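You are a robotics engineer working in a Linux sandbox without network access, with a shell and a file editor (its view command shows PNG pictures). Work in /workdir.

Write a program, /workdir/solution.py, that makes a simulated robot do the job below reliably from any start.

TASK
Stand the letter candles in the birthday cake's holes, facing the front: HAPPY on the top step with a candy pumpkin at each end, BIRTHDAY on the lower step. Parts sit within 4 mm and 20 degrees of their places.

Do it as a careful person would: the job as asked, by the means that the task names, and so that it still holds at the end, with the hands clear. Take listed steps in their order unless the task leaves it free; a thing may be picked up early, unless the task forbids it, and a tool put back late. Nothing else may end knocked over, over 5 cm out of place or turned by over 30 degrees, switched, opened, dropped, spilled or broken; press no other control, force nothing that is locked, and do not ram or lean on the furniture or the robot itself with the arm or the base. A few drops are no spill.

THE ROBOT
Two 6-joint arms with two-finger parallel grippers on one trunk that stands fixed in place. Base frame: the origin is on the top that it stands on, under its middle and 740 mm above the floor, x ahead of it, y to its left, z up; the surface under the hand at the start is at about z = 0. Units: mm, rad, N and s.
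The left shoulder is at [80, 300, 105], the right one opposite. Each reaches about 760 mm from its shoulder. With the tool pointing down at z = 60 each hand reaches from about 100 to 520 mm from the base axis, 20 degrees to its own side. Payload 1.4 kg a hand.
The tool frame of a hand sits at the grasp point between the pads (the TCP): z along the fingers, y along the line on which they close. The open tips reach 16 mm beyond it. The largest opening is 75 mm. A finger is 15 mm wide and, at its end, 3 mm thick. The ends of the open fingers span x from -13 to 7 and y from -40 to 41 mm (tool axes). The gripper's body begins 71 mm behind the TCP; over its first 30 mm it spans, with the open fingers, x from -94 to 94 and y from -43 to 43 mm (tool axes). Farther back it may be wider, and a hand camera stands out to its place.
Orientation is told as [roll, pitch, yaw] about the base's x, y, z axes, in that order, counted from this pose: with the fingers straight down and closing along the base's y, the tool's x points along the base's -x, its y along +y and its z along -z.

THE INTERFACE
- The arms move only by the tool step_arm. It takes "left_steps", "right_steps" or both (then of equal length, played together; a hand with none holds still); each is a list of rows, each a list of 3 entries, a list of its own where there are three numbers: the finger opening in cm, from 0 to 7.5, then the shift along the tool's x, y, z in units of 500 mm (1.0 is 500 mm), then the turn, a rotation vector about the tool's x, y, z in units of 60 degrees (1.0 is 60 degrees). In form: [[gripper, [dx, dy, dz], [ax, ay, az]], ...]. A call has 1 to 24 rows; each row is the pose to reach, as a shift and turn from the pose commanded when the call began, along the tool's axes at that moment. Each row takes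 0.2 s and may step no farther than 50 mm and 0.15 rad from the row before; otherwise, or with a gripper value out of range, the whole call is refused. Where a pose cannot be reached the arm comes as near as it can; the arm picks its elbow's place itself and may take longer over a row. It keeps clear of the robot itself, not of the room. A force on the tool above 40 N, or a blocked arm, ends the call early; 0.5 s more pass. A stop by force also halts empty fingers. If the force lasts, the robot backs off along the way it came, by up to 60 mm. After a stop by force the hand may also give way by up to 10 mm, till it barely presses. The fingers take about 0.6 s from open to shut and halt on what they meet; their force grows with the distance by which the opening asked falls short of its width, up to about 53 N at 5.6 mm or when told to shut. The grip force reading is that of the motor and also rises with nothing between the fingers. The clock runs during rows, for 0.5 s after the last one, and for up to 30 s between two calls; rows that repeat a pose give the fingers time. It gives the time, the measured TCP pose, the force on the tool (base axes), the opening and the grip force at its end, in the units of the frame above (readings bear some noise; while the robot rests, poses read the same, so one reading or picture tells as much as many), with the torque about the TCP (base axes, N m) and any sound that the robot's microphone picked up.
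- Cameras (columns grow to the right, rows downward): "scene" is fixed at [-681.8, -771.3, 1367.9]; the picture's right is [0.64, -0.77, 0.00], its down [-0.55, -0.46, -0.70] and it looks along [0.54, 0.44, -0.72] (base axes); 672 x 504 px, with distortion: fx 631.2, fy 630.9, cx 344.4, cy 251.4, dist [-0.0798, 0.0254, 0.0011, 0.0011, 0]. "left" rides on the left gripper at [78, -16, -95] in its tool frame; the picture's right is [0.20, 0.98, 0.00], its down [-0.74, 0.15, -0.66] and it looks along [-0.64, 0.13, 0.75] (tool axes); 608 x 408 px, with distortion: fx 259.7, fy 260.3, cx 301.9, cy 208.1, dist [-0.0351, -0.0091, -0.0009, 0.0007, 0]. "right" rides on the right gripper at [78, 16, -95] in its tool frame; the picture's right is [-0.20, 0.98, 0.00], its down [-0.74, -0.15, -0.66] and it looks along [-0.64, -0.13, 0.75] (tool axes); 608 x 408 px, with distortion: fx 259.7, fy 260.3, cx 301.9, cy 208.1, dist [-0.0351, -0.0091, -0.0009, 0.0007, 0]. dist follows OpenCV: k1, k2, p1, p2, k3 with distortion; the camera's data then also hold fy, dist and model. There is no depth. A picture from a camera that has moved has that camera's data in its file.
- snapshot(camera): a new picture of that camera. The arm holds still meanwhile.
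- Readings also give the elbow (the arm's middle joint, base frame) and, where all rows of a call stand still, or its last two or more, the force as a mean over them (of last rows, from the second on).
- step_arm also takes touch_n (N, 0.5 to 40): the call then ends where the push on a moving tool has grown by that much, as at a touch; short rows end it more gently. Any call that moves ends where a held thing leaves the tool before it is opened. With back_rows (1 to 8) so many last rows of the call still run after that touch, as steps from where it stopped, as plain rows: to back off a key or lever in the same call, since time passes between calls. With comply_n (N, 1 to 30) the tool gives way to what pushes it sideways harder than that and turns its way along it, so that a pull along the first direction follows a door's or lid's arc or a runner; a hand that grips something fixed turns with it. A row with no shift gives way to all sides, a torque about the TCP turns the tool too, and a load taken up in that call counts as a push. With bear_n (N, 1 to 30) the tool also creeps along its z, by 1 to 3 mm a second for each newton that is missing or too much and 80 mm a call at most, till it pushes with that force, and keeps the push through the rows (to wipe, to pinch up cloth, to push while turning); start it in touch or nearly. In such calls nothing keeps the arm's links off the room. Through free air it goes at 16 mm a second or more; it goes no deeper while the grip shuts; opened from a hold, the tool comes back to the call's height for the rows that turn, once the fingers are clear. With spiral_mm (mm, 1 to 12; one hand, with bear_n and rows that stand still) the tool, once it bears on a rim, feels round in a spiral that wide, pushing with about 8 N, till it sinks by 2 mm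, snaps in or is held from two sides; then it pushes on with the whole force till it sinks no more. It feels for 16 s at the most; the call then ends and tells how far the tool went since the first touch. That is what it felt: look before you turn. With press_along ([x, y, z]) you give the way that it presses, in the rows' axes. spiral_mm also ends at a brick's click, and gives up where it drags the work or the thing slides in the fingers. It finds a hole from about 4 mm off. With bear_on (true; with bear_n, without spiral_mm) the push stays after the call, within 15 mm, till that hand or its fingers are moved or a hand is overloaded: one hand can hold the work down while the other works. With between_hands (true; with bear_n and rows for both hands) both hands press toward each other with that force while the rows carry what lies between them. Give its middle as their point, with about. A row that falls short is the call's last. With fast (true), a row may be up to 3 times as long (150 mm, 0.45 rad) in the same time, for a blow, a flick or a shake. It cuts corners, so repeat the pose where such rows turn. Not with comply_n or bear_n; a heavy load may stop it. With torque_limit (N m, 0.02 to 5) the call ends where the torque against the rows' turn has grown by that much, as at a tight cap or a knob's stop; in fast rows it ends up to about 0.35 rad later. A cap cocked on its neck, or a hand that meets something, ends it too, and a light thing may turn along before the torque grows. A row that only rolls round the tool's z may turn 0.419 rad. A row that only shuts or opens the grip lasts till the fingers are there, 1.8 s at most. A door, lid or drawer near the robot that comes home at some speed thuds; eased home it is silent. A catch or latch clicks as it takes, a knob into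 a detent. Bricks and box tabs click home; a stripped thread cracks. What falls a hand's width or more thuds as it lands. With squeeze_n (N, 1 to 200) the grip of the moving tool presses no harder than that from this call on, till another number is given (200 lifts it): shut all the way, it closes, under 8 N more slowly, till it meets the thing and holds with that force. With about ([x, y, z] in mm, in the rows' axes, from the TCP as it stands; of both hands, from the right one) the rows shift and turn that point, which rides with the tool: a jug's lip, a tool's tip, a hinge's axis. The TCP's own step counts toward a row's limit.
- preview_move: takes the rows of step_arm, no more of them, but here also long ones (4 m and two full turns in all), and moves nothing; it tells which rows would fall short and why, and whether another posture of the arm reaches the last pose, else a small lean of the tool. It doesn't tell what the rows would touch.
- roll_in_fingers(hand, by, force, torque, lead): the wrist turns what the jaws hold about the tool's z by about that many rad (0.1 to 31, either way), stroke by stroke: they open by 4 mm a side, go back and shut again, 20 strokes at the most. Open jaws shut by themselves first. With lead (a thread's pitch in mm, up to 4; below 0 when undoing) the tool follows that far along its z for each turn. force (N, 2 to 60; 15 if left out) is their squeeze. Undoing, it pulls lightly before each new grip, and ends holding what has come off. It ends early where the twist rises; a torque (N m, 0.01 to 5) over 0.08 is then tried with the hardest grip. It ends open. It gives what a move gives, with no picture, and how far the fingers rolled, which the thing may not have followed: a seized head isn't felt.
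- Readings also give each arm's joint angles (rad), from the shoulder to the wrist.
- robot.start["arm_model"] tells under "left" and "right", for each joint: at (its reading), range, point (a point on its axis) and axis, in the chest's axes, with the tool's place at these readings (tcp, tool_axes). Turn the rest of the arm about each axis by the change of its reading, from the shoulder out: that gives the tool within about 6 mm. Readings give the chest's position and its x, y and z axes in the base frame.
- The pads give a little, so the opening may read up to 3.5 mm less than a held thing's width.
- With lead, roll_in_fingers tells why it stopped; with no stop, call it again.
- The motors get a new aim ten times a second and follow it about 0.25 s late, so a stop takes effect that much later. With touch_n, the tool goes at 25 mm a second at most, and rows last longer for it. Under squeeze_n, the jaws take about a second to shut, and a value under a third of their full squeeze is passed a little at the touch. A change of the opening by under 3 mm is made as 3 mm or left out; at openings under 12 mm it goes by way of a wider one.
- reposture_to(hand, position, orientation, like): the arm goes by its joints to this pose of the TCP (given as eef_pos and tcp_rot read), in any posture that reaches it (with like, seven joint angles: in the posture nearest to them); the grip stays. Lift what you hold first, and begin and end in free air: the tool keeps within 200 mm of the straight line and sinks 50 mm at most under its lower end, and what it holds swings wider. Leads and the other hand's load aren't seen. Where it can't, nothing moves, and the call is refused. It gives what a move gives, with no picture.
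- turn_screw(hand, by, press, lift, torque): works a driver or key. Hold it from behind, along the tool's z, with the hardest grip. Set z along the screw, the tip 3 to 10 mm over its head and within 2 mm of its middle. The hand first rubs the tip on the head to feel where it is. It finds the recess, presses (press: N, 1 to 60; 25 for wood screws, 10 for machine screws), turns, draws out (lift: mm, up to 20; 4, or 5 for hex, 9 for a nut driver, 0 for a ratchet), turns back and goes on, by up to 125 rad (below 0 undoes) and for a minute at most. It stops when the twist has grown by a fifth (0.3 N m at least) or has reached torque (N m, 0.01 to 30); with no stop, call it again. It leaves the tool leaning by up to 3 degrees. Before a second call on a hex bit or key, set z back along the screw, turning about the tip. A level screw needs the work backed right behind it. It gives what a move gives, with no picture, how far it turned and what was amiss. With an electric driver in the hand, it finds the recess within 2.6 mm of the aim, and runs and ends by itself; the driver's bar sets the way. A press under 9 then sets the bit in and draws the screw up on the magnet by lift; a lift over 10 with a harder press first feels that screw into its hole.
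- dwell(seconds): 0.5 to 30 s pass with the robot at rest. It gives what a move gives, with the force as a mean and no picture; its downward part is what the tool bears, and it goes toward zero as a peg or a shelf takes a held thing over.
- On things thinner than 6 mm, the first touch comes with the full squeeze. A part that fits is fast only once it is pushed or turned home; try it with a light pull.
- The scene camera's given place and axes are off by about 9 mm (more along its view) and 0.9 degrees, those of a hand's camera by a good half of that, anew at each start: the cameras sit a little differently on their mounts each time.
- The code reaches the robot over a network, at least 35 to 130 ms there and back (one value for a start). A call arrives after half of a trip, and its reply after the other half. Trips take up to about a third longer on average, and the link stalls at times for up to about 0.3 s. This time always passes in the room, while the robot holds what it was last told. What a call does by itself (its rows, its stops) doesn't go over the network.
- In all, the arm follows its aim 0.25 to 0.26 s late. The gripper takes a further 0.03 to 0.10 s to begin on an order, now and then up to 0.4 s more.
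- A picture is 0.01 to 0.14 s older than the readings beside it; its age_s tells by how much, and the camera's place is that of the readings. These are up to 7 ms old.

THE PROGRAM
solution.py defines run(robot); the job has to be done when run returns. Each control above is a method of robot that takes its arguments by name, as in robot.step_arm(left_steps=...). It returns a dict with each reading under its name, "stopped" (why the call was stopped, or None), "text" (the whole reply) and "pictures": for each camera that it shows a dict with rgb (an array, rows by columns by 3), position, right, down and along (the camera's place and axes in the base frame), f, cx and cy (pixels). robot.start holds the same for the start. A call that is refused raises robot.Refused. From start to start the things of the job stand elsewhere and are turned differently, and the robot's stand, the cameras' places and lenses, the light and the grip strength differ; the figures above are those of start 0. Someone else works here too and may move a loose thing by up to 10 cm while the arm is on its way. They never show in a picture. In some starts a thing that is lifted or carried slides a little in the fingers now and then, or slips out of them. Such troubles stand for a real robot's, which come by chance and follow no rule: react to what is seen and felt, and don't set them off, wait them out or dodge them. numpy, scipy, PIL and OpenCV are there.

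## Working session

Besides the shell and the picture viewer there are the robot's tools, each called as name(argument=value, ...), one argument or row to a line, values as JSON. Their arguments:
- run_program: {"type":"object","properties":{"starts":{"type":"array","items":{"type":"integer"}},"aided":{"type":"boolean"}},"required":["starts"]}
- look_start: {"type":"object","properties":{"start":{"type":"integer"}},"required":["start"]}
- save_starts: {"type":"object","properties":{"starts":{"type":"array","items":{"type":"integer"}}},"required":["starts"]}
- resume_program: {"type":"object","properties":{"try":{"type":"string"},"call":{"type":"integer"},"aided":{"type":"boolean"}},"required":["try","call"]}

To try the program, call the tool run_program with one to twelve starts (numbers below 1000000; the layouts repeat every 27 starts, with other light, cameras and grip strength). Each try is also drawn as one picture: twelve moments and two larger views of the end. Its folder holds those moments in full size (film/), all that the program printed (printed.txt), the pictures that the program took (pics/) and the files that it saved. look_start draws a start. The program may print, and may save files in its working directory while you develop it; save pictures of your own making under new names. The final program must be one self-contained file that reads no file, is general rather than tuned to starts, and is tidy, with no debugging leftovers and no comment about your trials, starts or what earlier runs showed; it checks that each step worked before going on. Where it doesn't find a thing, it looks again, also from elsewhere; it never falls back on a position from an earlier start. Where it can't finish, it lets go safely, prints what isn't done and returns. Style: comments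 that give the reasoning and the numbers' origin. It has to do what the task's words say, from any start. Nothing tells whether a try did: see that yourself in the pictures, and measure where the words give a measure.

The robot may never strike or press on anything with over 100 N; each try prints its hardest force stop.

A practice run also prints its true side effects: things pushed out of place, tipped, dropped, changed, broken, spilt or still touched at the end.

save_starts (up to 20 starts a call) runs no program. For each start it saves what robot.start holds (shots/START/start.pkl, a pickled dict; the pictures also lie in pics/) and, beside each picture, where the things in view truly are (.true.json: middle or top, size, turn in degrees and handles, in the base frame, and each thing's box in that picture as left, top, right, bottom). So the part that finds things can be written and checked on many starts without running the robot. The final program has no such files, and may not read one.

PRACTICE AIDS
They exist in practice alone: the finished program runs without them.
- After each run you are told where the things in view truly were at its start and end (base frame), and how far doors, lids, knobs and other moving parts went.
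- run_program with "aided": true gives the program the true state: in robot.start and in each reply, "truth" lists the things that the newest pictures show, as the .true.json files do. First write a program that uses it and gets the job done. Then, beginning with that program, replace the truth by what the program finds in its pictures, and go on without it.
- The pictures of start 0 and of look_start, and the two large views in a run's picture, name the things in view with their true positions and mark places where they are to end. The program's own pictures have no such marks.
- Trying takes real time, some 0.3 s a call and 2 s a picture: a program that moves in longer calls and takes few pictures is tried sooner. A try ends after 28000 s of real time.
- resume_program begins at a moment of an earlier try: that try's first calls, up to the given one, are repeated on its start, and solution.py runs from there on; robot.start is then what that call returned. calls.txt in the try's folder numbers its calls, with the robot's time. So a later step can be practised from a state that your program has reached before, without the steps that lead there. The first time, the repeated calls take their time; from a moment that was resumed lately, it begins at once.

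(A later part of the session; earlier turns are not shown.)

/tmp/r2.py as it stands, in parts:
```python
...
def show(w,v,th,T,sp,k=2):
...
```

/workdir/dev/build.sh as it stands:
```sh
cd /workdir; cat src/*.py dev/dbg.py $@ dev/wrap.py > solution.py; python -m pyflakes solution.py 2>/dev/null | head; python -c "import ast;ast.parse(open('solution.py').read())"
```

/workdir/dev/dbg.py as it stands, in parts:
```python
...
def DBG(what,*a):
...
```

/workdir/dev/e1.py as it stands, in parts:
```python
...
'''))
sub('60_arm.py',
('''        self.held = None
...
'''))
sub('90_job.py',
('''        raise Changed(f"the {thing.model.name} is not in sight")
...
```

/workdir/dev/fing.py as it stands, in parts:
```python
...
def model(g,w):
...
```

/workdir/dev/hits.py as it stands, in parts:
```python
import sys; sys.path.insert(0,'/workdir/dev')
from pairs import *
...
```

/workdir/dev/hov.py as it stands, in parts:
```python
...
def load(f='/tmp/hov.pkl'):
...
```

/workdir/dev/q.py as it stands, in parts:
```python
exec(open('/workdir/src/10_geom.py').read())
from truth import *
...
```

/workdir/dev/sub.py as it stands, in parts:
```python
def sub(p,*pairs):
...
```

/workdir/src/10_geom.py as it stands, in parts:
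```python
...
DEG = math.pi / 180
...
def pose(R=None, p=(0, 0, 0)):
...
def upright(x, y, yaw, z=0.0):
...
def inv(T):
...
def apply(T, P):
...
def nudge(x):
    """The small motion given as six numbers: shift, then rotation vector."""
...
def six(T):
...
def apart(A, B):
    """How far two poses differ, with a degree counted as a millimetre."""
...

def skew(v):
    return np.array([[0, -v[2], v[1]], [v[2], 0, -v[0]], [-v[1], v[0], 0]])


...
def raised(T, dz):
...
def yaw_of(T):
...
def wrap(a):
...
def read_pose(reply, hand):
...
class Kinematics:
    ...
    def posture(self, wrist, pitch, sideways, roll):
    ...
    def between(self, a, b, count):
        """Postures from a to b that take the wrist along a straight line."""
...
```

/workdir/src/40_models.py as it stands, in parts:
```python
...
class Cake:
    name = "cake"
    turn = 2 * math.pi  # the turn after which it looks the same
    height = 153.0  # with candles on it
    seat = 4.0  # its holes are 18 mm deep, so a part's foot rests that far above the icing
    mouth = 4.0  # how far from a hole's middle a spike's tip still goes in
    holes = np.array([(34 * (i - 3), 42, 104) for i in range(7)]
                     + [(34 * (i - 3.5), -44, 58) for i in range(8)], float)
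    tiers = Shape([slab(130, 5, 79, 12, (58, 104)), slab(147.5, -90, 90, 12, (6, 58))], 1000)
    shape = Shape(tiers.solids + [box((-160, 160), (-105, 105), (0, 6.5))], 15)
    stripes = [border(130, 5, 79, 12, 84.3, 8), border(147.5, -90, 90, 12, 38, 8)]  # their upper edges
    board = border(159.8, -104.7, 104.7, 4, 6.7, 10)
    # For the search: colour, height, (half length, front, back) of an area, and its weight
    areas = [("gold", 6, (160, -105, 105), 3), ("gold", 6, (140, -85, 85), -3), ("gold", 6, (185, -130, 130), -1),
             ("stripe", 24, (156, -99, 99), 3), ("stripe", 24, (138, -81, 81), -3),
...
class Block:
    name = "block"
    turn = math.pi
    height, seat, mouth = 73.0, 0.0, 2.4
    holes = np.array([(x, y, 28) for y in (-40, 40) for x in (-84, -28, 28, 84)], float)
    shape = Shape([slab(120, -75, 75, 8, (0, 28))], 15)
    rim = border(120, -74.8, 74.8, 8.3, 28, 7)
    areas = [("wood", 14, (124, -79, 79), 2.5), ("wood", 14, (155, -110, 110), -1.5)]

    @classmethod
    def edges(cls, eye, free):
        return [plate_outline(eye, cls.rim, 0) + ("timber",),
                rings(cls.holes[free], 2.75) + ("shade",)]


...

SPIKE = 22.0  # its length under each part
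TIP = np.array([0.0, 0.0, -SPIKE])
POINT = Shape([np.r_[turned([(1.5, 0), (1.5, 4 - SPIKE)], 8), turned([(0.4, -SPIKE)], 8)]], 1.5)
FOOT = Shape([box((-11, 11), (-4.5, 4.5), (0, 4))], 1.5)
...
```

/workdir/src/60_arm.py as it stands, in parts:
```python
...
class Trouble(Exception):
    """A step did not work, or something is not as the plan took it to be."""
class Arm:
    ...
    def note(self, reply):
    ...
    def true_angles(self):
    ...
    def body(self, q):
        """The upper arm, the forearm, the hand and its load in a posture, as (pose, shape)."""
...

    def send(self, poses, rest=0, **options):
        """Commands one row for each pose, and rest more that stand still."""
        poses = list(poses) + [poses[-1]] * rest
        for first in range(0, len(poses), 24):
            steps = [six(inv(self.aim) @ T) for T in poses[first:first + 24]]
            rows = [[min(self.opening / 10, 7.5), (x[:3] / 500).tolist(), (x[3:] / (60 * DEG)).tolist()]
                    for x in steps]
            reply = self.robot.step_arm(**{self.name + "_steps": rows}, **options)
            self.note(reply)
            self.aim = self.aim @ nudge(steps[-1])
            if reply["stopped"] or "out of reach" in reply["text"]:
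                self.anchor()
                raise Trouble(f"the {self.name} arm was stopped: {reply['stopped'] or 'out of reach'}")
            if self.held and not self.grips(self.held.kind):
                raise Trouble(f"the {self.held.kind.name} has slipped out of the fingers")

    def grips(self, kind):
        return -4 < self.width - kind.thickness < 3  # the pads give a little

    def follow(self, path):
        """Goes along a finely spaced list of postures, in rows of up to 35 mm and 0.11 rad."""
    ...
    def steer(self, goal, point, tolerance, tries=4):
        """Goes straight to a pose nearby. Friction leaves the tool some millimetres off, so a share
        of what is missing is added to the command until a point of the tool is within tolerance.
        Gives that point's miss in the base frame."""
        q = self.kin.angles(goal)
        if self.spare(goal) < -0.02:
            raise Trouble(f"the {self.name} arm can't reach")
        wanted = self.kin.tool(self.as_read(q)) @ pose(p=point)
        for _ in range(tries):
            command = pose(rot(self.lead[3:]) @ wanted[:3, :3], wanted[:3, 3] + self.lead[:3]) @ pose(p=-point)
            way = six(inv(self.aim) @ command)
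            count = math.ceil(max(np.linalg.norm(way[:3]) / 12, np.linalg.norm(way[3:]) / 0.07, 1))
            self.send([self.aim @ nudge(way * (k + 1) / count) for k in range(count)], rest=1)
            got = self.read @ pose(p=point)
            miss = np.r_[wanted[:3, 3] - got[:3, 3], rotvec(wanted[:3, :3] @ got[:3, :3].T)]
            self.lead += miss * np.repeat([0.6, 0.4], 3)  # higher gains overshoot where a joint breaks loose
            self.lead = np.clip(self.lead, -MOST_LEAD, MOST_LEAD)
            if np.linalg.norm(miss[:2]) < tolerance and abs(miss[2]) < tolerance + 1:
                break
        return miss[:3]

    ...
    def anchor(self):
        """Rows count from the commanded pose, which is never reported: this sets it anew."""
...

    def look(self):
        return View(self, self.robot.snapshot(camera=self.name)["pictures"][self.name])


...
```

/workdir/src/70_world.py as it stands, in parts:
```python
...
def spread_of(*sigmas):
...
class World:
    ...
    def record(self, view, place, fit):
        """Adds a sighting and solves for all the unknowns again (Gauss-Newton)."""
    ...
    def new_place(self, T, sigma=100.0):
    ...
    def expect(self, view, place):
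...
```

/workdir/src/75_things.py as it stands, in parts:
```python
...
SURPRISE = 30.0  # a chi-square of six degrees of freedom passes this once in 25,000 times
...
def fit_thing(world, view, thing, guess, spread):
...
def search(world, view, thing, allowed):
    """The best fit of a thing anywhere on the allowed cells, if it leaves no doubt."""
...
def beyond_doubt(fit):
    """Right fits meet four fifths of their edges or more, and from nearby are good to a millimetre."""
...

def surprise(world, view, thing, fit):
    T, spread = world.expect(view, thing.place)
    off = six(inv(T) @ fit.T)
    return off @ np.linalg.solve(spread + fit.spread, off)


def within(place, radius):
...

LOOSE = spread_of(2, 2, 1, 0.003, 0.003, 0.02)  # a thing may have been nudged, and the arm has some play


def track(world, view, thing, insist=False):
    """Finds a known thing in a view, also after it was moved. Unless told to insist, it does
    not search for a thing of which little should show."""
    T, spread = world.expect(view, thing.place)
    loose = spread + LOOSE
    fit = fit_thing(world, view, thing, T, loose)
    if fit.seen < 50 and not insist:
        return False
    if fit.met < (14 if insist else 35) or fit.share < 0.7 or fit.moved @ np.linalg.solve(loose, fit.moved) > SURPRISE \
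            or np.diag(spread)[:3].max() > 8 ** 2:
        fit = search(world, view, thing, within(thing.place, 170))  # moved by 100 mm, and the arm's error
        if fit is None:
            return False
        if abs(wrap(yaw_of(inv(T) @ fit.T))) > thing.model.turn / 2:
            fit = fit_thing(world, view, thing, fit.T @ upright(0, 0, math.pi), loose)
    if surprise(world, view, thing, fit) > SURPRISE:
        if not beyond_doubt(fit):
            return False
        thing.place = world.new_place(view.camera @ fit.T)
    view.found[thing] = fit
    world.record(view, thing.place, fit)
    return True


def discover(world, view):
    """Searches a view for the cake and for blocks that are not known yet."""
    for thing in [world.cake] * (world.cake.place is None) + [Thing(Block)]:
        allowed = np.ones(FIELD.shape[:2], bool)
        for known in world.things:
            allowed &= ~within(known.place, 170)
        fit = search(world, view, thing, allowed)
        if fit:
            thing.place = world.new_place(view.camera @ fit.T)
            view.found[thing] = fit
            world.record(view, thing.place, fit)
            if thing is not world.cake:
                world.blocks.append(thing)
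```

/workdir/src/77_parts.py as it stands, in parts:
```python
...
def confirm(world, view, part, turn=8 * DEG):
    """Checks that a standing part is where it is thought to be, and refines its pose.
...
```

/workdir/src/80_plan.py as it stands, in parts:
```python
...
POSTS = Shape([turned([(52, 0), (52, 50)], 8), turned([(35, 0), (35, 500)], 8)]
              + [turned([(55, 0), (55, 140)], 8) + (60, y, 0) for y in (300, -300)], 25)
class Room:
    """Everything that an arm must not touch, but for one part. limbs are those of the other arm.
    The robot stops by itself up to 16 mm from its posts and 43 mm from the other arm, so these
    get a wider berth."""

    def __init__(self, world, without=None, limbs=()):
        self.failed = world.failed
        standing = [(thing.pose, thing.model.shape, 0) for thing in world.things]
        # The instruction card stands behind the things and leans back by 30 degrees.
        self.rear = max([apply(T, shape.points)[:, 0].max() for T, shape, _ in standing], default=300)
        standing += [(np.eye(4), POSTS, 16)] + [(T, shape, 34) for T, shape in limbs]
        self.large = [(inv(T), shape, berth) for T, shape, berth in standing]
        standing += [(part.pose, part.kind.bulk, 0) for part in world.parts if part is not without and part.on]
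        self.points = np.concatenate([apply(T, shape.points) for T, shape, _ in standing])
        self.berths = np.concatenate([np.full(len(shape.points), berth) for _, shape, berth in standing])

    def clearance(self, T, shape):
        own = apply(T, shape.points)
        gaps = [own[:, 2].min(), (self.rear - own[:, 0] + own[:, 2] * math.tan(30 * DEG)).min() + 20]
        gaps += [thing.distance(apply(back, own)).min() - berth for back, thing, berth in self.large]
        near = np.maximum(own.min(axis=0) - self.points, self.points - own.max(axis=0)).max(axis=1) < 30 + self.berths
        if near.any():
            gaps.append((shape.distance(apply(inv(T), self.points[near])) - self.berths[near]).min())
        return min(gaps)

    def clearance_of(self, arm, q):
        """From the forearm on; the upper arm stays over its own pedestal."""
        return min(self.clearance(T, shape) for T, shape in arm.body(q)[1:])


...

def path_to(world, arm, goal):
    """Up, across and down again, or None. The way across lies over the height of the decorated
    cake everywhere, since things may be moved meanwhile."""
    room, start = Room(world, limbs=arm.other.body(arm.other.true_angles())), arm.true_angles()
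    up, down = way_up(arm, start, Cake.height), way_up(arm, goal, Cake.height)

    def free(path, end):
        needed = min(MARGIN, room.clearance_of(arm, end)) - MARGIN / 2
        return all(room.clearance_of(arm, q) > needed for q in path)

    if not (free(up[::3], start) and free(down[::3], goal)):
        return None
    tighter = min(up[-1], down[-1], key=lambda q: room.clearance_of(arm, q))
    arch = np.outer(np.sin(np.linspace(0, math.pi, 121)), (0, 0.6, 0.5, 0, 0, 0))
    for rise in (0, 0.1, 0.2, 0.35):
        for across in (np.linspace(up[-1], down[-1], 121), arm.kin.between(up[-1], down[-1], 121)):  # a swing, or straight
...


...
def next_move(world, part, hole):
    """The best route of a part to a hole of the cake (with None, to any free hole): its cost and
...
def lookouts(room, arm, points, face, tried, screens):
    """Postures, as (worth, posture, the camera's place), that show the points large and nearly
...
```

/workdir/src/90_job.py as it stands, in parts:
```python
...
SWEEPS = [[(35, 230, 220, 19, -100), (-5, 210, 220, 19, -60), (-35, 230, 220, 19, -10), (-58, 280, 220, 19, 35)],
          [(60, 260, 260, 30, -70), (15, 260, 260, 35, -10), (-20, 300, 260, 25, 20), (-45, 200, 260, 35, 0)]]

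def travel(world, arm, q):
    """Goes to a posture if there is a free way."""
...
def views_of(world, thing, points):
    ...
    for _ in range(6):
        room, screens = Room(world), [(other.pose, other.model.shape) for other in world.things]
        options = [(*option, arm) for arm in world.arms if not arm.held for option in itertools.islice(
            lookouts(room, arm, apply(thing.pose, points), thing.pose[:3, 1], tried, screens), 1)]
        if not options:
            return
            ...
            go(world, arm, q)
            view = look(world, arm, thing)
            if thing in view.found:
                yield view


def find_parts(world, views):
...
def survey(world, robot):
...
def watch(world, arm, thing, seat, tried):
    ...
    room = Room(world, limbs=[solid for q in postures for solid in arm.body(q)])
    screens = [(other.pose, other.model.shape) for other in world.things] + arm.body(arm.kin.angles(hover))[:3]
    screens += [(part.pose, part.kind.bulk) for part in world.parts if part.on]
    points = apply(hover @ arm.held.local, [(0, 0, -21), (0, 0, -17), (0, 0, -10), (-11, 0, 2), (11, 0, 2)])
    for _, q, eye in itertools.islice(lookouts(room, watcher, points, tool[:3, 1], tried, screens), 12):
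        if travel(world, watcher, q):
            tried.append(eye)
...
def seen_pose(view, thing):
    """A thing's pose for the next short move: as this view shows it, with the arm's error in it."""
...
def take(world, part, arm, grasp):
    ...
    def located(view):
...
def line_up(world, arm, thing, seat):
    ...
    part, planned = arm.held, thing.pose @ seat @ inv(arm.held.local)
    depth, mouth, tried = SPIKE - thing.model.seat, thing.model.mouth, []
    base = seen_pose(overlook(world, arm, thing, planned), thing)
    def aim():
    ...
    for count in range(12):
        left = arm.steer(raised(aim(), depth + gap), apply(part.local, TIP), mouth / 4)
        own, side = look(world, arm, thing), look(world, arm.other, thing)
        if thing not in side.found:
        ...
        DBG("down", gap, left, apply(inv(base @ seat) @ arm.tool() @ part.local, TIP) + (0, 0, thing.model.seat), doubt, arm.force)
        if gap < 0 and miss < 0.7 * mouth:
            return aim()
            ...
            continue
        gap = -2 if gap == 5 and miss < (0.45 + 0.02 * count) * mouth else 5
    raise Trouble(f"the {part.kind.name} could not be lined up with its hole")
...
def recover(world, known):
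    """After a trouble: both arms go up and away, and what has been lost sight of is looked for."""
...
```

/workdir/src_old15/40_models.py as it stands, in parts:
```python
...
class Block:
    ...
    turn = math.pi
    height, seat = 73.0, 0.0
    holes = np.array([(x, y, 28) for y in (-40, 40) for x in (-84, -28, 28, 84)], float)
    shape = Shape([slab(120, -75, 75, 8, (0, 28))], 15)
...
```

View /workdir/view/a.png

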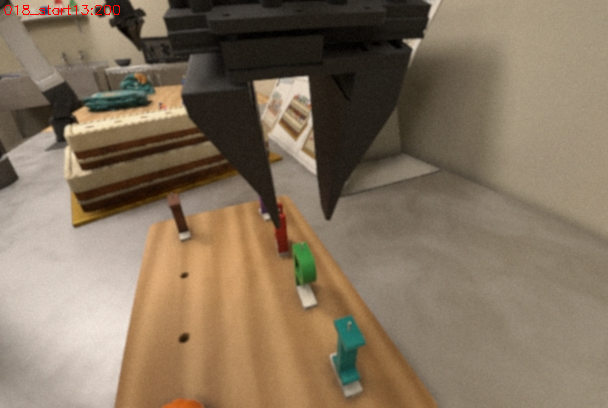

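```bash
cd /workdir && cp -r src src_old18 && cd dev && cat > /tmp/e.py <<'E'
import sys; sys.path.insert(0,'/workdir/dev')
from sub import *
sub('10_geom.py',('''def skew(v):''','''def steps(A, B, mm, rad):
    """Poses from A on to B, in equal steps of at most mm and rad."""
    way = six(inv(A) @ B)
    count = math.ceil(max(np.linalg.norm(way[:3]) / mm, np.linalg.norm(way[3:]) / rad, 1))
    return [A @ nudge(way * (k + 1) / count) for k in range(count)]


def skew(v):'''))
sub('40_models.py',('''    mouth = 4.0  # how far from a hole's middle a spike's tip still goes in
''',''),('''    height, seat, mouth = 73.0, 0.0, 2.4
''','''    height, seat = 73.0, 0.0
'''),('''SPIKE = 22.0  # its length under each part
''','''SPIKE = 22.0  # its length under each part
MOUTH = 2.4  # how far from a hole's middle its tip still goes in without touching
'''))
between('60_arm.py','    def send(','    def grips(','''    def send(self, poses, rest=0, **options):
        """Commands a row for each pose (more where they are far apart), and rest more that stand still."""
        poses = [T for A, B in zip([self.aim] + poses, poses) for T in steps(A, B, 45, 0.14)] + [poses[-1]] * rest
        for first in range(0, len(poses), 24):
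            shifts = [six(inv(self.aim) @ T) for T in poses[first:first + 24]]
            rows = [[min(self.opening / 10, 7.5), (x[:3] / 500).tolist(), (x[3:] / (60 * DEG)).tolist()]
                    for x in shifts]
            reply = self.robot.step_arm(**{self.name + "_steps": rows}, **options)
            self.note(reply)
            self.aim = end = self.aim @ nudge(shifts[-1])
            if reply["stopped"] or "out of reach" in reply["text"]:
                self.anchor()
                if reply["stopped"] or apart(self.read, end) > 12:  # friction alone leaves nearly that much
                    raise Trouble(f"the {self.name} arm was stopped: {reply['stopped'] or 'out of reach'}")
            if self.held and not self.grips(self.held.kind):
                raise Trouble(f"the {self.held.kind.name} has slipped out of the fingers")

''')
sub('60_arm.py',('''            way = six(inv(self.aim) @ command)
            count = math.ceil(max(np.linalg.norm(way[:3]) / 12, np.linalg.norm(way[3:]) / 0.07, 1))
            self.send([self.aim @ nudge(way * (k + 1) / count) for k in range(count)], rest=1)
''','''            self.send(steps(self.aim, command, 12, 0.07), rest=1)
'''))
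sub('75_things.py',('''def surprise(world, view, thing, fit):
    T, spread = world.expect(view, thing.place)
    off = six(inv(T) @ fit.T)
    return off @ np.linalg.solve(spread + fit.spread, off)
''','''def agrees(world, view, thing, fit, slack=0):
    """Whether a fit shows a thing at its place, give or take the covariance slack."""
    T, spread = world.expect(view, thing.place)
    off = six(inv(T) @ fit.T)
    return off @ np.linalg.solve(spread + fit.spread + slack, off) < SURPRISE
'''))
between('75_things.py','LOOSE = ','def discover(','''LOOSE = spread_of(2, 2, 1, 0.003, 0.003, 0.02)  # a thing may have been nudged, and the arm has some play
MOVED = spread_of(100, 100, 2, 0.01, 0.01, 1)  # wherever it is put, it stands level on the table


def track(world, view, thing, insist=False):
    """Finds a known thing in a view, also after it was moved. Unless told to insist, it does
    not search for a thing of which little should show."""
    T, spread = world.expect(view, thing.place)
    fit = fit_thing(world, view, thing, T, spread + LOOSE)
    if fit.seen < 50 and not insist:
        return False
    near = fit.met >= (14 if insist else 35) and agrees(world, view, thing, fit, LOOSE)
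    if not near or fit.share < 0.7 or np.diag(spread)[:3].max() > 8 ** 2:
        rival = search(world, view, thing, within(thing.place, 170))  # moved by 100 mm, and the arm's error
        if rival and abs(wrap(yaw_of(inv(T) @ rival.T))) > thing.model.turn / 2:
            rival = fit_thing(world, view, thing, rival.T @ upright(0, 0, math.pi), spread + LOOSE)
        if rival and agrees(world, view, thing, rival, MOVED):
            fit = rival
        elif not (insist and near and fit.share > 0.55 and np.diag(spread)[:3].max() < 4 ** 2):
            return False  # else it is known well enough to put the missing edges down to glare
    if not agrees(world, view, thing, fit):
        if not beyond_doubt(fit):
            return False
        thing.place = world.new_place(view.camera @ fit.T)
    view.found[thing] = fit
    world.record(view, thing.place, fit)
    return True


''')
sub('80_plan.py',('''    get a wider berth."""

    def __init__(self, world, without=None, limbs=()):''','''    get a wider berth, or a share of it."""

    def __init__(self, world, without=None, limbs=(), share=1.0):'''),
('''[(np.eye(4), POSTS, 16)] + [(T, shape, 34) for T, shape in limbs]''','''[(np.eye(4), POSTS, 16 * share)] + [(T, shape, 34 * share) for T, shape in limbs]'''),
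('''def path_to(world, arm, goal):''','''def path_to(room, arm, goal):'''),
('''    room, start = Room(world, limbs=arm.other.body(arm.other.true_angles())), arm.true_angles()
''','''    start = arm.true_angles()
'''))
between('90_job.py','def travel(','def look(','''def travel(world, arm, q, shares=(1.0, 0.6, 0.2)):
    """Goes to a posture if there is a free way, with the widest berth to the robot that leaves one."""
    for share in shares:
        path = path_to(Room(world, limbs=arm.other.body(arm.other.true_angles()), share=share), arm, q)
        if path is not None:
            arm.follow(path)
            return True
    return False


def parking(arm):
    return posture(arm, *SWEEPS[0][0])


def park(world, arm):
    return np.abs(arm.true_angles() - parking(arm)).max() < 0.2 or travel(world, arm, parking(arm))


def go(world, arm, q):
    """Goes to a posture with the other arm out of the way."""
    if not park(world, arm.other):
        park(world, arm)
        park(world, arm.other)
    if not (travel(world, arm, q, [1.0]) or park(world, arm) and travel(world, arm, q)):
        raise Trouble(f"the {arm.name} arm finds no free way")


''')
sub('90_job.py',('''        room, screens = Room(world), [(other.pose, other.model.shape) for other in world.things]
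        options = [(*option, arm) for arm in world.arms if not arm.held for option in itertools.islice(
            lookouts(room, arm, apply(thing.pose, points), thing.pose[:3, 1], tried, screens), 1)]
''','''        screens = [(other.pose, other.model.shape) for other in world.things]
        options = [(*option, arm) for arm in world.arms if not arm.held for option in itertools.islice(
            lookouts(Room(world, limbs=arm.other.body(parking(arm.other))), arm,
                     apply(thing.pose, points), thing.pose[:3, 1], tried, screens), 1)]
'''),
('''        if travel(world, watcher, q):''','''        if travel(world, watcher, q, [1.0]):'''),
('''    view = look(world, arm, thing)
    keep = part.local
    DBG("second", thing in view.found, confirm(world, view, part), six(inv(place) @ seen_pose(view, thing) @ part.local))
    part.local = keep
''','''    place = located(look(world, arm, thing))
'''),
('''    depth, mouth, tried = SPIKE - thing.model.seat, thing.model.mouth, []''','''    depth, tried = SPIKE - thing.model.seat, []'''),
('''        left = arm.steer(raised(aim(), depth + gap), apply(part.local, TIP), mouth / 4)
''','''        for height in [2] * (gap < 0) + [gap]:  # friction swerves the tool most as it sets off
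            left = arm.steer(raised(aim(), depth + height), apply(part.local, TIP), MOUTH / 4)
'''),
('miss < 0.7 * mouth','miss < 0.85 * MOUTH'),('(0.45 + 0.02 * count) * mouth','(0.45 + 0.02 * count) * MOUTH'))
E
python /tmp/e.py; grep -n "path_to\|surprise(\|mouth" *.py ../src/*.py | grep -v "^[tmes][0-9]" | cut -c1-160; cat p3.py
```

```text
../src/80_plan.py:70:def path_to(room, arm, goal):
../src/90_job.py:16:        path = path_to(Room(world, limbs=arm.other.body(arm.other.true_angles()), share=share), arm, q)
../src/90_job.py:193:    """Brings the held part's spike into a hole's mouth in steps, and checks its tip from both hands
from p1 import *
import boot
# offline: the whole job with perfect arms, checking that ways and watch places exist
def sim(s,rng):
    w=world_of(s,rng); o=''; t0=time.time(); n=0
    for a in w.arms:
        a.q=posture(a,*SWEEPS[0][0]); a.opening=0
        a.true_angles=lambda a=a:a.q
        def follow(path,a=a):
            a.q=path[-1]; a.minspare=min(getattr(a,'minspare',9),min(a.kin.spare(a.as_read(q)) for q in path))
        a.follow=follow
    class V: found={t:1 for t in w.things}
    boot.look=lambda *a,**k:V
    log=[]; costs=[]
    boot.DBG=lambda what,*a: log.append(a[0]) if what=='watch' else None
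    for hole in ORDER:
        o+=' '+WANTED[hole][0]+':'
        for k in range(8):
            mv=choose_move(w,hole)
            if not mv:
                o+='XXXX'; p=[p for p in w.parts if p.kind.name==WANTED[hole] and not any(in_place(w,p,h) for h in ORDER)][0]; p.on=w.cake; p.local=w.cake.seat(hole)
                for a in w.arms: a.held=None
                break
            p,arm,G,th,seat=mv; n+=1
            try:
                if not arm.held:
                    T=p.pose@G; arm.opening=open_for(p.kind); overlook(w,arm,p.on,T)
                    h=p.on.model.height; p.on=None; p.local=inv(G); arm.held=p; arm.opening=0
                    arm.q=arm.kin.angles(stages(arm,T,h)[-1])
                T=th.pose@seat@G; overlook(w,arm,th,T)
                if not watch(w,arm,th,seat,[]): raise Trouble('no watch')
                o+=f'{arm.name[0].upper()}{log[-1]:.0f}'+('b' if th is not w.cake else '')
            except Trouble as e: o+=f'<{e}>'; w.failed.append(T); withdraw(w); continue
            arm.held=None; p.on=th; p.local=seat; arm.opening=open_for(p.kind); arm.q=arm.kin.angles(stages(arm,th.pose@seat@G,th.model.height)[-1])
            if in_place(w,p,hole):
                if p.kind is not Pumpkin and abs(yaw_of(seat))>0.01: o+=f'({yaw_of(seat)/DEG:.0f})'
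                break
    v=[1 for _ in itertools.islice(views_of(w,w.cake,Cake.holes+20*UP),2)]; withdraw(w)
    print(s,int(layout(s)[0][2]),n,o,'spare',[round(float(a.minspare),2) for a in w.arms],len(v),[park(w,a) for a in w.arms],round(time.time()-t0),flush=True)
if __name__=='__main__':
    rng=np.random.default_rng(int(sys.argv[1])) if int(sys.argv[1]) else None
    for s in map(int,sys.argv[2:]): sim(s,rng)
```

```bash
cd /workdir/dev && grep -n "pumpkin\|Trying" ../runs/018_start28/printed.txt | head -24 | cut -c1-170; python - <<'E'
import pickle
L=pickle.load(open('/workdir/runs/018_start28/log.pkl','rb'))
for t in L[0][2]['truth']: print({k:v for k,v in t.items() if k!='box'})
E
```

```text
11:parts H6/172 T7/-173 P1/175 H2/174 I0/171 Y3/-169 pumpkin4/60 B5/-178 A7/-180 D6/-178 P4/-171 Y3/-164 R2/-164 A0/175 pumpkinNone/105 places 3
149:[357] MOVE hole 0 pumpkin cost 37.1 left tilt 20 cake [-102.   42.  108.] -60
151:    confirm pumpkin 12/71 [ 6.6 -2.3 -0.1] [-0.   0.2  0. ]
152:Trying again: the pumpkin does not show where it stood
156:parts H1/3 T7/-173 P4/-1 H2/174 I0/171 Y5/-3 pumpkin4/60 B5/-178 A7/-180 D6/-178 P3/3 Y3/-164 R2/-164 A2/3 pumpkinNone/0 places 3
159:[369] MOVE hole 0 pumpkin cost 36.1 left tilt 20 cake [-102.   42.  108.] 0
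161:    confirm pumpkin 61/69 [-0.2  0.1  0.4] [ 1.  -0.5  0. ]
163:    confirm pumpkin 64/70 [ 1.   0.  -0.4] [ 0.4  0.5 -0. ]
166:Trying again: the pumpkin has slipped out of the fingers
170:parts H1/3 T7/-173 P4/-1 H2/174 I0/171 Y5/-3 pumpkin4/60 B5/-178 A7/-180 D6/-178 P3/3 Y3/-164 R2/-164 A2/3 pumpkinNone/0 places 4
173:[398] MOVE hole 0 pumpkin cost 36.6 left tilt 20 cake [-102.   42.  108.] 30
175:    confirm pumpkin 66/69 [ 0.  -0.4  0.2] [ 1.  -0.9  0. ]
177:    confirm pumpkin 65/69 [-0.3  0.1  0.3] [ 0.  -0.2 -0. ]
180:Trying again: the left arm was stopped: stopped in row 2 (left hand): the held thing left the tool; the commanded pose is now the measured one
184:parts H1/3 T7/-173 P4/-1 H2/174 I0/171 Y5/-3 pumpkin4/60 B5/-178 A7/-180 D6/-178 P3/3 Y3/-164 R2/-164 A2/3 pumpkinNone/0 places 5
187:[428] MOVE hole 0 pumpkin cost 37.7 left tilt 20 cake [-102.   42.  108.] 90
189:    confirm pumpkin 45/50 [-0.2  2.   0. ] [ 0.  -0.8  0. ]
191:    confirm pumpkin 65/70 [-0.6  0.5  0.8] [-0.5  0.5 -0. ]
194:Trying again: the left arm was stopped: stopped in row 2 (left hand): the held thing left the tool; the commanded pose is now the measured one
204:parts H1/3 T7/-173 P4/-1 H2/174 I0/171 Y5/-3 pumpkin4/60 B5/-178 A7/-180 D6/-178 P3/3 Y3/-164 R2/-164 A2/3 pumpkinNone/0 places 6
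207:[469] MOVE hole 0 pumpkin cost 38.2 left tilt 20 cake [-102.   42.  108.] 120
209:    confirm pumpkin 48/57 [ 0.2 -0.3 -0.4] [0.3 0.  0. ]
211:    confirm pumpkin 63/68 [-0.1  0.2  0.8] [-1.3 -0.3 -0. ]
214:Trying again: the left arm was stopped: stopped in row 2 (left hand): the held thing left the tool; the commanded pose is now the measured one
{'name': 'birthday cake', 'centre': [380.0, 25.0, 52.0], 'size': [320.0, 210.0, 104.0], 'yaw': -86.0, 'tilt': 0, 'foot_top_z': [0.0, 104.0]}
{'name': 'candy pumpkin', 'centre': [403.0, 349.0, 30.0], 'size': [26.0, 26.0, 49.0], 'yaw': 42.0, 'tilt': 1, 'foot_top_z': [5.0, 55.0]}
{'name': 'letter h candle', 'centre': [352.0, -284.0, 37.0], 'size': [22.0, 9.0, 62.0], 'yaw': -93.0, 'tilt': 0, 'foot_top_z': [6.0, 68.0]}
{'name': 'letter a candle', 'centre': [313.0, 444.0, 37.0], 'size': [22.0, 9.0, 62.0], 'yaw': -74.0, 'tilt': 0, 'foot_top_z': [6.0, 68.0]}
{'name': 'letter p candle', 'centre': [438.0, -331.0, 37.0], 'size': [22.0, 9.0, 62.0], 'yaw': -88.0, 'tilt': 0, 'foot_top_z': [6.0, 68.0]}
{'name': 'letter p candle', 'centre': [350.0, 280.0, 37.0], 'size': [22.0, 9.0, 62.0], 'yaw': -67.0, 'tilt': 0, 'foot_top_z': [6.0, 68.0]}
{'name': 'letter y candle', 'centre': [426.0, -220.0, 37.0], 'size': [22.0, 9.0, 62.0], 'yaw': -77.0, 'tilt': 0, 'foot_top_z': [6.0, 68.0]}
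{'name': 'candy pumpkin', 'centre': [364.0, -395.0, 31.0], 'size': [26.0, 26.0, 49.0], 'yaw': -93.0, 'tilt': 0, 'foot_top_z': [6.0, 55.0]}
{'name': 'letter b candle', 'centre': [338.0, 335.0, 37.0], 'size': [22.0, 9.0, 62.0], 'yaw': -74.0, 'tilt': 0, 'foot_top_z': [6.0, 68.0]}
{'name': 'letter i candle', 'centre': [444.0, -387.0, 37.0], 'size': [22.0, 9.0, 62.0], 'yaw': -88.0, 'tilt': 0, 'foot_top_z': [6.0, 68.0]}
{'name': 'letter r candle', 'centre': [404.0, 407.0, 37.0], 'size': [22.0, 9.0, 62.0], 'yaw': -67.0, 'tilt': 0, 'foot_top_z': [6.0, 68.0]}
{'name': 'letter t candle', 'centre': [347.0, -228.0, 37.0], 'size': [22.0, 9.0, 62.0], 'yaw': -77.0, 'tilt': 0, 'foot_top_z': [6.0, 68.0]}
{'name': 'letter h candle', 'centre': [432.0, -276.0, 37.0], 'size': [22.0, 9.0, 62.0], 'yaw': -93.0, 'tilt': 0, 'foot_top_z': [6.0, 68.0]}
{'name': 'letter d candle', 'centre': [326.0, 389.0, 37.0], 'size': [22.0, 9.0, 62.0], 'yaw': -74.0, 'tilt': 0, 'foot_top_z': [6.0, 68.0]}
{'name': 'letter a candle', 'centre': [428.0, 298.0, 37.0], 'size': [22.0, 9.0, 62.0], 'yaw': -81.0, 'tilt': 0, 'foot_top_z': [6.0, 68.0]}
{'name': 'letter y candle', 'centre': [391.0, 462.0, 37.0], 'size': [22.0, 9.0, 62.0], 'yaw': -67.0, 'tilt': 0, 'foot_top_z': [6.0, 68.0]}
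```

```bash
cd /workdir/dev && python - <<'E'
import pickle,numpy as np
L=pickle.load(open('/workdir/runs/018_start28/log.pkl','rb'))
for i in list(range(378,392))+list(range(408,422)):
    n,k,r=L[i]
    if isinstance(r,str): print(i,n,r); continue
    T=[(t['name'][:5],t['centre'],t['yaw'],t['tilt']) for t in r.get('truth') or [] if ('pumpkin' in t['name'] or 'block' in t['name']) and t['centre'][1]>250]
    print(i,n[:4],r.get('left_eef_pos'),r.get('left_force'),r.get('left_width'),r.get('left_finger_force'),(r['stopped'] or '')[:20],T)
E
```

```text
378 step [388.4, 345.0, 83.1] [4.2, -0.7, 0.9] 41.4 0.1  [('candy', [385.0, 345.0, 30.0], 42.0, 1)]
379 step [387.4, 344.7, 70.7] [-0.7, -0.1, 1.9] 41.4 0.1  [('candy', [385.0, 345.0, 30.0], 42.0, 1)]
380 step [387.3, 344.4, 59.0] [-2.2, -0.2, 1.6] 41.4 0.0  [('candy', [385.0, 345.0, 30.0], 42.0, 1)]
381 step [388.9, 345.1, 54.0] [-1.3, -0.3, 2.1] 41.4 0.0  [('candy', [385.0, 345.0, 30.0], 42.0, 1)]
382 step [386.5, 345.7, 48.6] [1.2, -0.5, 2.5] 41.4 0.1  [('candy', [385.0, 345.0, 30.0], 42.0, 1)]
383 step [387.1, 345.3, 48.3] [-6.8, -0.8, -1.2] 41.4 0.1  [('candy', [385.0, 345.0, 30.0], 42.0, 1)]
384 step [388.1, 345.8, 48.9] [-0.2, -0.1, 4.0] 25.6 18.1  [('candy', [386.0, 346.0, 30.0], 41.0, 1)]
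385 step [388.5, 346.0, 52.8] [-2.1, -0.1, 2.2] 25.6 17.4  [('candy', [387.0, 345.0, 30.0], 41.0, 1)]
386 step [390.0, 344.2, 58.7] [4.9, -0.7, 3.2] 25.6 16.2  [('candy', [388.0, 344.0, 30.0], 41.0, 1)]
387 step [390.2, 342.0, 63.8] [0.7, -4.9, 10.8] 11.9 1.1  [('candy', [387.0, 349.0, 30.0], 42.0, 0)]
388 step [389.0, 342.8, 62.3] [-0.5, -1.2, -0.2] 0.7 0.0 stopped in row 1 (le [('candy', [384.0, 360.0, 30.0], 42.0, 1)]
389 repo [389.0, 342.8, 62.4] [0.3, 0.0, 0.1] 0.7 0.0  [('candy', [384.0, 360.0, 30.0], 42.0, 1)]
390 step [258.4, 400.9, 210.6] [4.5, -0.7, 3.7] 0.7 0.0  [('candy', [384.0, 360.0, 30.0], 42.0, 1)]
391 step [252.9, 430.3, 220.0] [2.2, 0.2, 4.2] 0.7 0.1  [('candy', [384.0, 360.0, 30.0], 42.0, 1)]
408 step [385.1, 360.0, 83.9] [0.8, 0.3, 2.1] 40.7 0.0  [('candy', [384.0, 360.0, 30.0], 42.0, 1)]
409 step [386.3, 359.6, 70.5] [-0.6, 0.2, 2.5] 40.7 0.1  [('candy', [384.0, 360.0, 30.0], 42.0, 1)]
410 step [384.7, 359.5, 60.6] [-1.1, -0.3, 2.1] 40.7 0.0  [('candy', [384.0, 360.0, 30.0], 42.0, 1)]
411 step [385.0, 360.0, 54.5] [-1.7, -1.7, 1.0] 40.7 0.0  [('candy', [384.0, 360.0, 30.0], 42.0, 1)]
412 step [385.9, 360.2, 49.9] [-0.1, -0.4, 3.4] 40.7 0.0  [('candy', [384.0, 360.0, 30.0], 42.0, 1)]
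413 step [385.0, 359.4, 48.7] [1.5, -0.1, 2.0] 40.7 0.0  [('candy', [384.0, 360.0, 30.0], 42.0, 1)]
414 step [385.6, 358.9, 48.4] [-3.0, 1.6, 0.3] 25.9 16.1  [('candy', [385.0, 360.0, 30.0], 43.0, 1)]
415 step [386.9, 358.3, 52.0] [3.9, 0.8, -1.9] 25.2 16.1  [('candy', [386.0, 359.0, 30.0], 50.0, 1)]
416 step [387.0, 358.3, 52.5] [1.4, -0.1, -3.8] 25.2 16.5  [('candy', [386.0, 360.0, 30.0], 52.0, 1)]
417 step [384.9, 359.4, 58.6] [-4.3, 0.5, -1.1] 24.8 22.0  [('candy', [384.0, 361.0, 30.0], 58.0, 1)]
418 step [385.0, 360.8, 70.4] [0.8, -0.4, -1.9] 10.4 0.0 stopped in row 2 (le [('candy', [385.0, 363.0, 30.0], 59.0, 1)]
419 repo [385.3, 359.5, 71.3] [2.0, -0.7, 2.5] 0.0 23.6  [('candy', [385.0, 363.0, 30.0], 59.0, 1)]
420 step [256.1, 425.5, 218.1] [2.7, -0.4, 2.6] 0.0 23.5  [('candy', [384.0, 363.0, 30.0], 59.0, 1)]
421 step [253.5, 429.6, 219.6] [3.3, -1.0, 3.8] 0.0 23.8  [('candy', [384.0, 363.0, 30.0], 59.0, 1)]
```

```bash
cd /workdir/dev && cat > x_probe.py <<'E'


def run(robot):
    global SQUEEZE
    world = World([Arm(robot, name) for name in ("left", "right")])
    survey(world, robot)
    SQUEEZE = 200
    for k in range(3):
        part = [p for p in world.parts if p.hole is None][0]
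        cost, move = next_move(world, part, 0)
        try:
            take(world, part, move[0], move[1])
            print('LIFTED'); look(world, move[0]); look(world, move[0].other)
            return
        except Trouble as t:
            print(t)
            if 'does not show' not in str(t): look(world, move[0]); return
            recover(world, 15)
E
sh build.sh dev/x_probe.py
```

```text
(no output)
```

run_program(
  starts=[1],
  aided=true,
)

```text
start 1: the program ran to its end; ended at 107 s after 49 calls; force stops 0; side effects: topper is still touched; picture: runs/019_start1/film.png
truly, at the start (base frame, mm): birthday cake middle [380.0, 25.0, 52.0], turned -86.0 degrees; candy pumpkin middle [403.0, 349.0, 30.0], turned 42.0 degrees; letter h candle middle [352.0, -284.0, 37.0], turned -93.0 degrees; letter a candle middle [313.0, 444.0, 37.0], turned -74.0 degrees; letter p candle middle [438.0, -331.0, 37.0], turned -88.0 degrees; letter p candle middle [350.0, 280.0, 37.0], turned -67.0 degrees; letter y candle middle [426.0, -220.0, 37.0], turned -77.0 degrees; candy pumpkin middle [364.0, -395.0, 31.0], turned -93.0 degrees; letter b candle middle [338.0, 335.0, 37.0], turned -74.0 degrees; letter i candle middle [444.0, -387.0, 37.0], turned -88.0 degrees; letter r candle middle [404.0, 407.0, 37.0], turned -67.0 degrees; letter t candle middle [347.0, -228.0, 37.0], turned -77.0 degrees; letter h candle middle [432.0, -276.0, 37.0], turned -93.0 degrees; letter d candle middle [326.0, 389.0, 37.0], turned -74.0 degrees; letter a candle middle [428.0, 298.0, 37.0], turned -81.0 degrees; letter y candle middle [391.0, 462.0, 37.0], turned -67.0 degrees
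truly, at the end (base frame, mm): birthday cake middle [380.0, 25.0, 52.0], turned -86.0 degrees; candy pumpkin middle [397.0, 345.0, 30.0], turned 43.0 degrees; letter h candle middle [352.0, -284.0, 37.0], turned -93.0 degrees; letter a candle middle [314.0, 439.0, 37.0], turned -76.0 degrees; letter p candle middle [438.0, -331.0, 37.0], turned -88.0 degrees; letter p candle middle [355.0, 277.0, 37.0], turned -62.0 degrees; candy pumpkin middle [364.0, -395.0, 31.0], turned -93.0 degrees; letter b candle middle [342.0, 331.0, 37.0], turned -71.0 degrees; letter i candle middle [444.0, -387.0, 37.0], turned -88.0 degrees; letter r candle middle [405.0, 405.0, 37.0], turned -64.0 degrees; letter t candle middle [347.0, -228.0, 37.0], turned -77.0 degrees; letter d candle middle [328.0, 386.0, 37.0], turned -75.0 degrees; letter a candle middle [433.0, 296.0, 37.0], turned -74.0 degrees; letter y candle middle [392.0, 459.0, 37.0], turned -65.0 degrees; candle block middle [374.0, 368.0, 14.0], turned -76.0 degrees; topper block middle [395.0, -308.0, 14.0], turned -84.0 degrees
```

```bash
cd /workdir/dev && cat ../runs/019_start1/printed.txt | cut -c1-170 | tail -22; python - <<'E'
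import pickle,numpy as np
L=pickle.load(open('/workdir/runs/019_start1/log.pkl','rb'))
for i in range(len(L)-18,len(L)):
    n,k,r=L[i]
    if isinstance(r,str): print(i,n,r); continue
    T=[(t['name'][:5],t['centre'],t['yaw'],t['tilt']) for t in r.get('truth') or [] if ('pumpkin' in t['name'] or 'block' in t['name']) and t['centre'][1]>250]
    print(i,n[:4],r.get('left_eef_pos'),r.get('left_force'),r.get('left_width'),r.get('left_finger_force'),(r['stopped'] or '')[:20],T)
E
```

```text
[6] look left 
[8] look left 
[10] look left cake:185/198@375,27,-87
[12] look left cake:165/185@374,28,-86
[15] look right block:63/68@402,-311,95
[17] look right cake:148/153@379,31,-85 block:63/64@401,-300,97
[19] look right cake:200/226@378,29,-85 block:54/54@399,-302,97
[21] look right cake:171/207@379,28,-86 block:52/53@399,-304,97 block:67/77@367,374,103
[24] look left block:57/57@367,374,103
[27] look right block:58/58@399,-304,97
parts A7/-177 D6/-173 P4/-172 B5/180 pumpkinNone/105 Y3/-163 R2/-164 A0/170 H6/172 T7/-172 P1/175 I0/171 H2/174 Y3/-168 pumpkin4/60 places 3
left [ 0.2 -0.3  0.1  1.3  0.4 -0.9] [ 3.2 -0.9  2.1] [-0.6  0.2 -0.1  0.6 -0.1  0.1]
right [ 1.6  0.1 -0.8 -0.1 -2.1 -1. ] [ 1.5 -2.4  0.7] [-0.6  0.3  0.1  0.2  0.1  0.5]
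[30] look left block:39/39@367,374,103
    confirm pumpkin 65/69 [ 7.3  0.4 -0. ] [-0.5 -0.5  0. ]
[35] look left block:45/48@366,374,103
    confirm pumpkin 66/71 [ 0.2 -1.1  0.2] [-0.  -0.2 -0. ]
[43]  closed width 24.8 miss [-0.5  0.4  0.5] y -0.7
the left arm was stopped: stopped in row 2 (left hand): the held thing left the tool; the commanded pose is now the measured one
[49] look left 
calls 50 real 196 cpu 40
                                                                                                                                                                          
32 step [394.0, 350.8, 104.6] [4.0, 0.9, 2.1] 41.3 0.0  [('candy', [395.0, 347.0, 30.0], 42.0, 1)]
33 step [395.6, 350.7, 95.9] [-0.9, -0.2, 2.4] 41.3 0.0  [('candy', [395.0, 348.0, 30.0], 42.0, 1)]
34 step [393.9, 351.0, 84.2] [2.5, 0.2, 1.8] 41.3 0.0  [('candy', [395.0, 347.0, 30.0], 42.0, 1)]
35 snap None None None None  [('candy', [395.0, 347.0, 30.0], 42.0, 1)]
36 step [394.8, 352.8, 83.4] [-5.6, -1.7, -1.6] 41.3 0.0  [('candy', [395.0, 347.0, 30.0], 42.0, 1)]
37 step [394.0, 352.1, 69.9] [0.4, -0.1, 1.9] 41.3 0.1  [('candy', [394.0, 347.0, 30.0], 42.0, 1)]
38 step [392.2, 352.0, 58.6] [0.4, -0.9, 1.9] 41.3 0.1  [('candy', [394.0, 347.0, 30.0], 42.0, 1)]
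39 step [395.1, 351.5, 53.5] [-2.7, -0.5, 1.1] 41.3 0.0  [('candy', [394.0, 347.0, 30.0], 42.0, 1)]
40 step [394.5, 351.2, 48.7] [-0.4, -0.2, 2.9] 41.3 0.0  [('candy', [394.0, 347.0, 30.0], 42.0, 1)]
41 step [394.5, 350.9, 48.1] [-5.1, -0.5, -0.9] 41.3 0.1  [('candy', [394.0, 347.0, 30.0], 42.0, 1)]
42 step [394.5, 351.5, 48.1] [0.9, 0.0, 2.1] 41.3 0.1  [('candy', [394.0, 347.0, 30.0], 42.0, 1)]
43 step [394.7, 352.8, 49.2] [0.3, 2.6, 8.5] 24.8 55.4  [('candy', [395.0, 349.0, 30.0], 43.0, 0)]
44 step [395.7, 352.8, 51.3] [-7.0, 0.8, -5.7] 24.4 54.1  [('candy', [396.0, 347.0, 30.0], 44.0, 0)]
45 step [396.3, 351.6, 57.8] [1.1, 0.9, -2.0] 25.0 53.8  [('candy', [397.0, 346.0, 30.0], 43.0, 0)]
46 step [396.4, 352.5, 60.0] [1.9, 3.8, 0.2] 23.8 54.5  [('candy', [397.0, 347.0, 30.0], 43.0, 1)]
47 step [393.2, 352.9, 70.1] [0.4, 0.2, 0.4] 0.0 26.5 stopped in row 2 (le [('candy', [397.0, 345.0, 30.0], 43.0, 1)]
48 repo [393.4, 353.1, 70.2] [-0.4, 0.3, -0.2] 0.0 26.9  [('candy', [397.0, 345.0, 30.0], 43.0, 1)]
49 snap None None None None  [('candy', [397.0, 345.0, 30.0], 43.0, 1)]
```

```bash
cd /workdir/dev && cat > x_probe.py <<'E'


def run(robot):
    R = read_pose(robot.start, 'left')[:3, :3]
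    def show(tag, r):
        T=[(t['name'][:8],t['centre'],t['yaw'],t['tilt']) for t in r.get('truth') or [] if ('pumpkin' in t['name'] or 'block' in t['name'] or 'letter r' in t['name'] or 'letter b' in t['name']) and t['centre'][1]>250]
        print(tag, r['time_s'], r['left_eef_pos'], r['left_force'], r['left_width'], (r['stopped'] or '')[:20], T)
    def mv(d, n=3, rest=3):
        x = R.T @ np.array(d, float)
        rows = [[0, (x * min(k + 1, n) / n / 500).tolist(), [0, 0, 0]] for k in range(n + rest)]
        show(d, robot.step_arm(left_steps=rows))
    show('s', robot.start)
    show('d', robot.dwell(seconds=5))
    for k in range(8): mv((4, 1, 0), 6, 6)
    show('d', robot.dwell(seconds=10))
    for k in range(8): mv((0, 0, 4))
    robot.snapshot(camera='left')
E
sh build.sh dev/x_probe.py
```

```text
(no output)
```

resume_program(
  try="019_start1",
  call=43,
  aided=true,
)

```text
start 1: the program ran to its end; ended at 157 s after 19 calls; force stops 0; side effects: none; picture: runs/020_start1/film.png
truly, at the start (base frame, mm): birthday cake middle [380.0, 25.0, 52.0], turned -86.0 degrees; candy pumpkin middle [403.0, 349.0, 30.0], turned 42.0 degrees; letter h candle middle [352.0, -284.0, 37.0], turned -93.0 degrees; letter a candle middle [313.0, 444.0, 37.0], turned -74.0 degrees; letter p candle middle [438.0, -331.0, 37.0], turned -88.0 degrees; letter p candle middle [350.0, 280.0, 37.0], turned -67.0 degrees; letter y candle middle [426.0, -220.0, 37.0], turned -77.0 degrees; candy pumpkin middle [364.0, -395.0, 31.0], turned -93.0 degrees; letter b candle middle [338.0, 335.0, 37.0], turned -74.0 degrees; letter i candle middle [444.0, -387.0, 37.0], turned -88.0 degrees; letter r candle middle [404.0, 407.0, 37.0],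 turned -67.0 degrees; letter t candle middle [347.0, -228.0, 37.0], turned -77.0 degrees; letter h candle middle [432.0, -276.0, 37.0], turned -93.0 degrees; letter d candle middle [326.0, 389.0, 37.0], turned -74.0 degrees; letter a candle middle [428.0, 298.0, 37.0], turned -81.0 degrees; letter y candle middle [391.0, 462.0, 37.0], turned -67.0 degrees
truly, at the end (base frame, mm): birthday cake middle [380.0, 25.0, 52.0], turned -86.0 degrees; candy pumpkin middle [425.0, 339.0, 30.0], turned 48.0 degrees; letter h candle middle [352.0, -284.0, 37.0], turned -93.0 degrees; letter a candle middle [336.0, 427.0, 37.0], turned -92.0 degrees; letter p candle middle [438.0, -331.0, 37.0], turned -88.0 degrees; letter p candle middle [391.0, 268.0, 37.0], turned 8.0 degrees; candy pumpkin middle [364.0, -395.0, 31.0], turned -93.0 degrees; letter b candle middle [372.0, 320.0, 37.0], turned -58.0 degrees; letter i candle middle [444.0, -387.0, 37.0], turned -88.0 degrees; letter r candle middle [430.0, 400.0, 37.0], turned -32.0 degrees; letter t candle middle [347.0, -228.0, 37.0], turned -77.0 degrees; letter d candle middle [354.0, 373.0, 37.0], turned -94.0 degrees; letter a candle middle [467.0, 294.0, 37.0], turned -13.0 degrees; letter y candle middle [412.0, 452.0, 37.0], turned -62.0 degrees; candle block middle [401.0, 360.0, 14.0], turned -71.0 degrees; topper block middle [395.0, -308.0, 14.0], turned -84.0 degrees
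```

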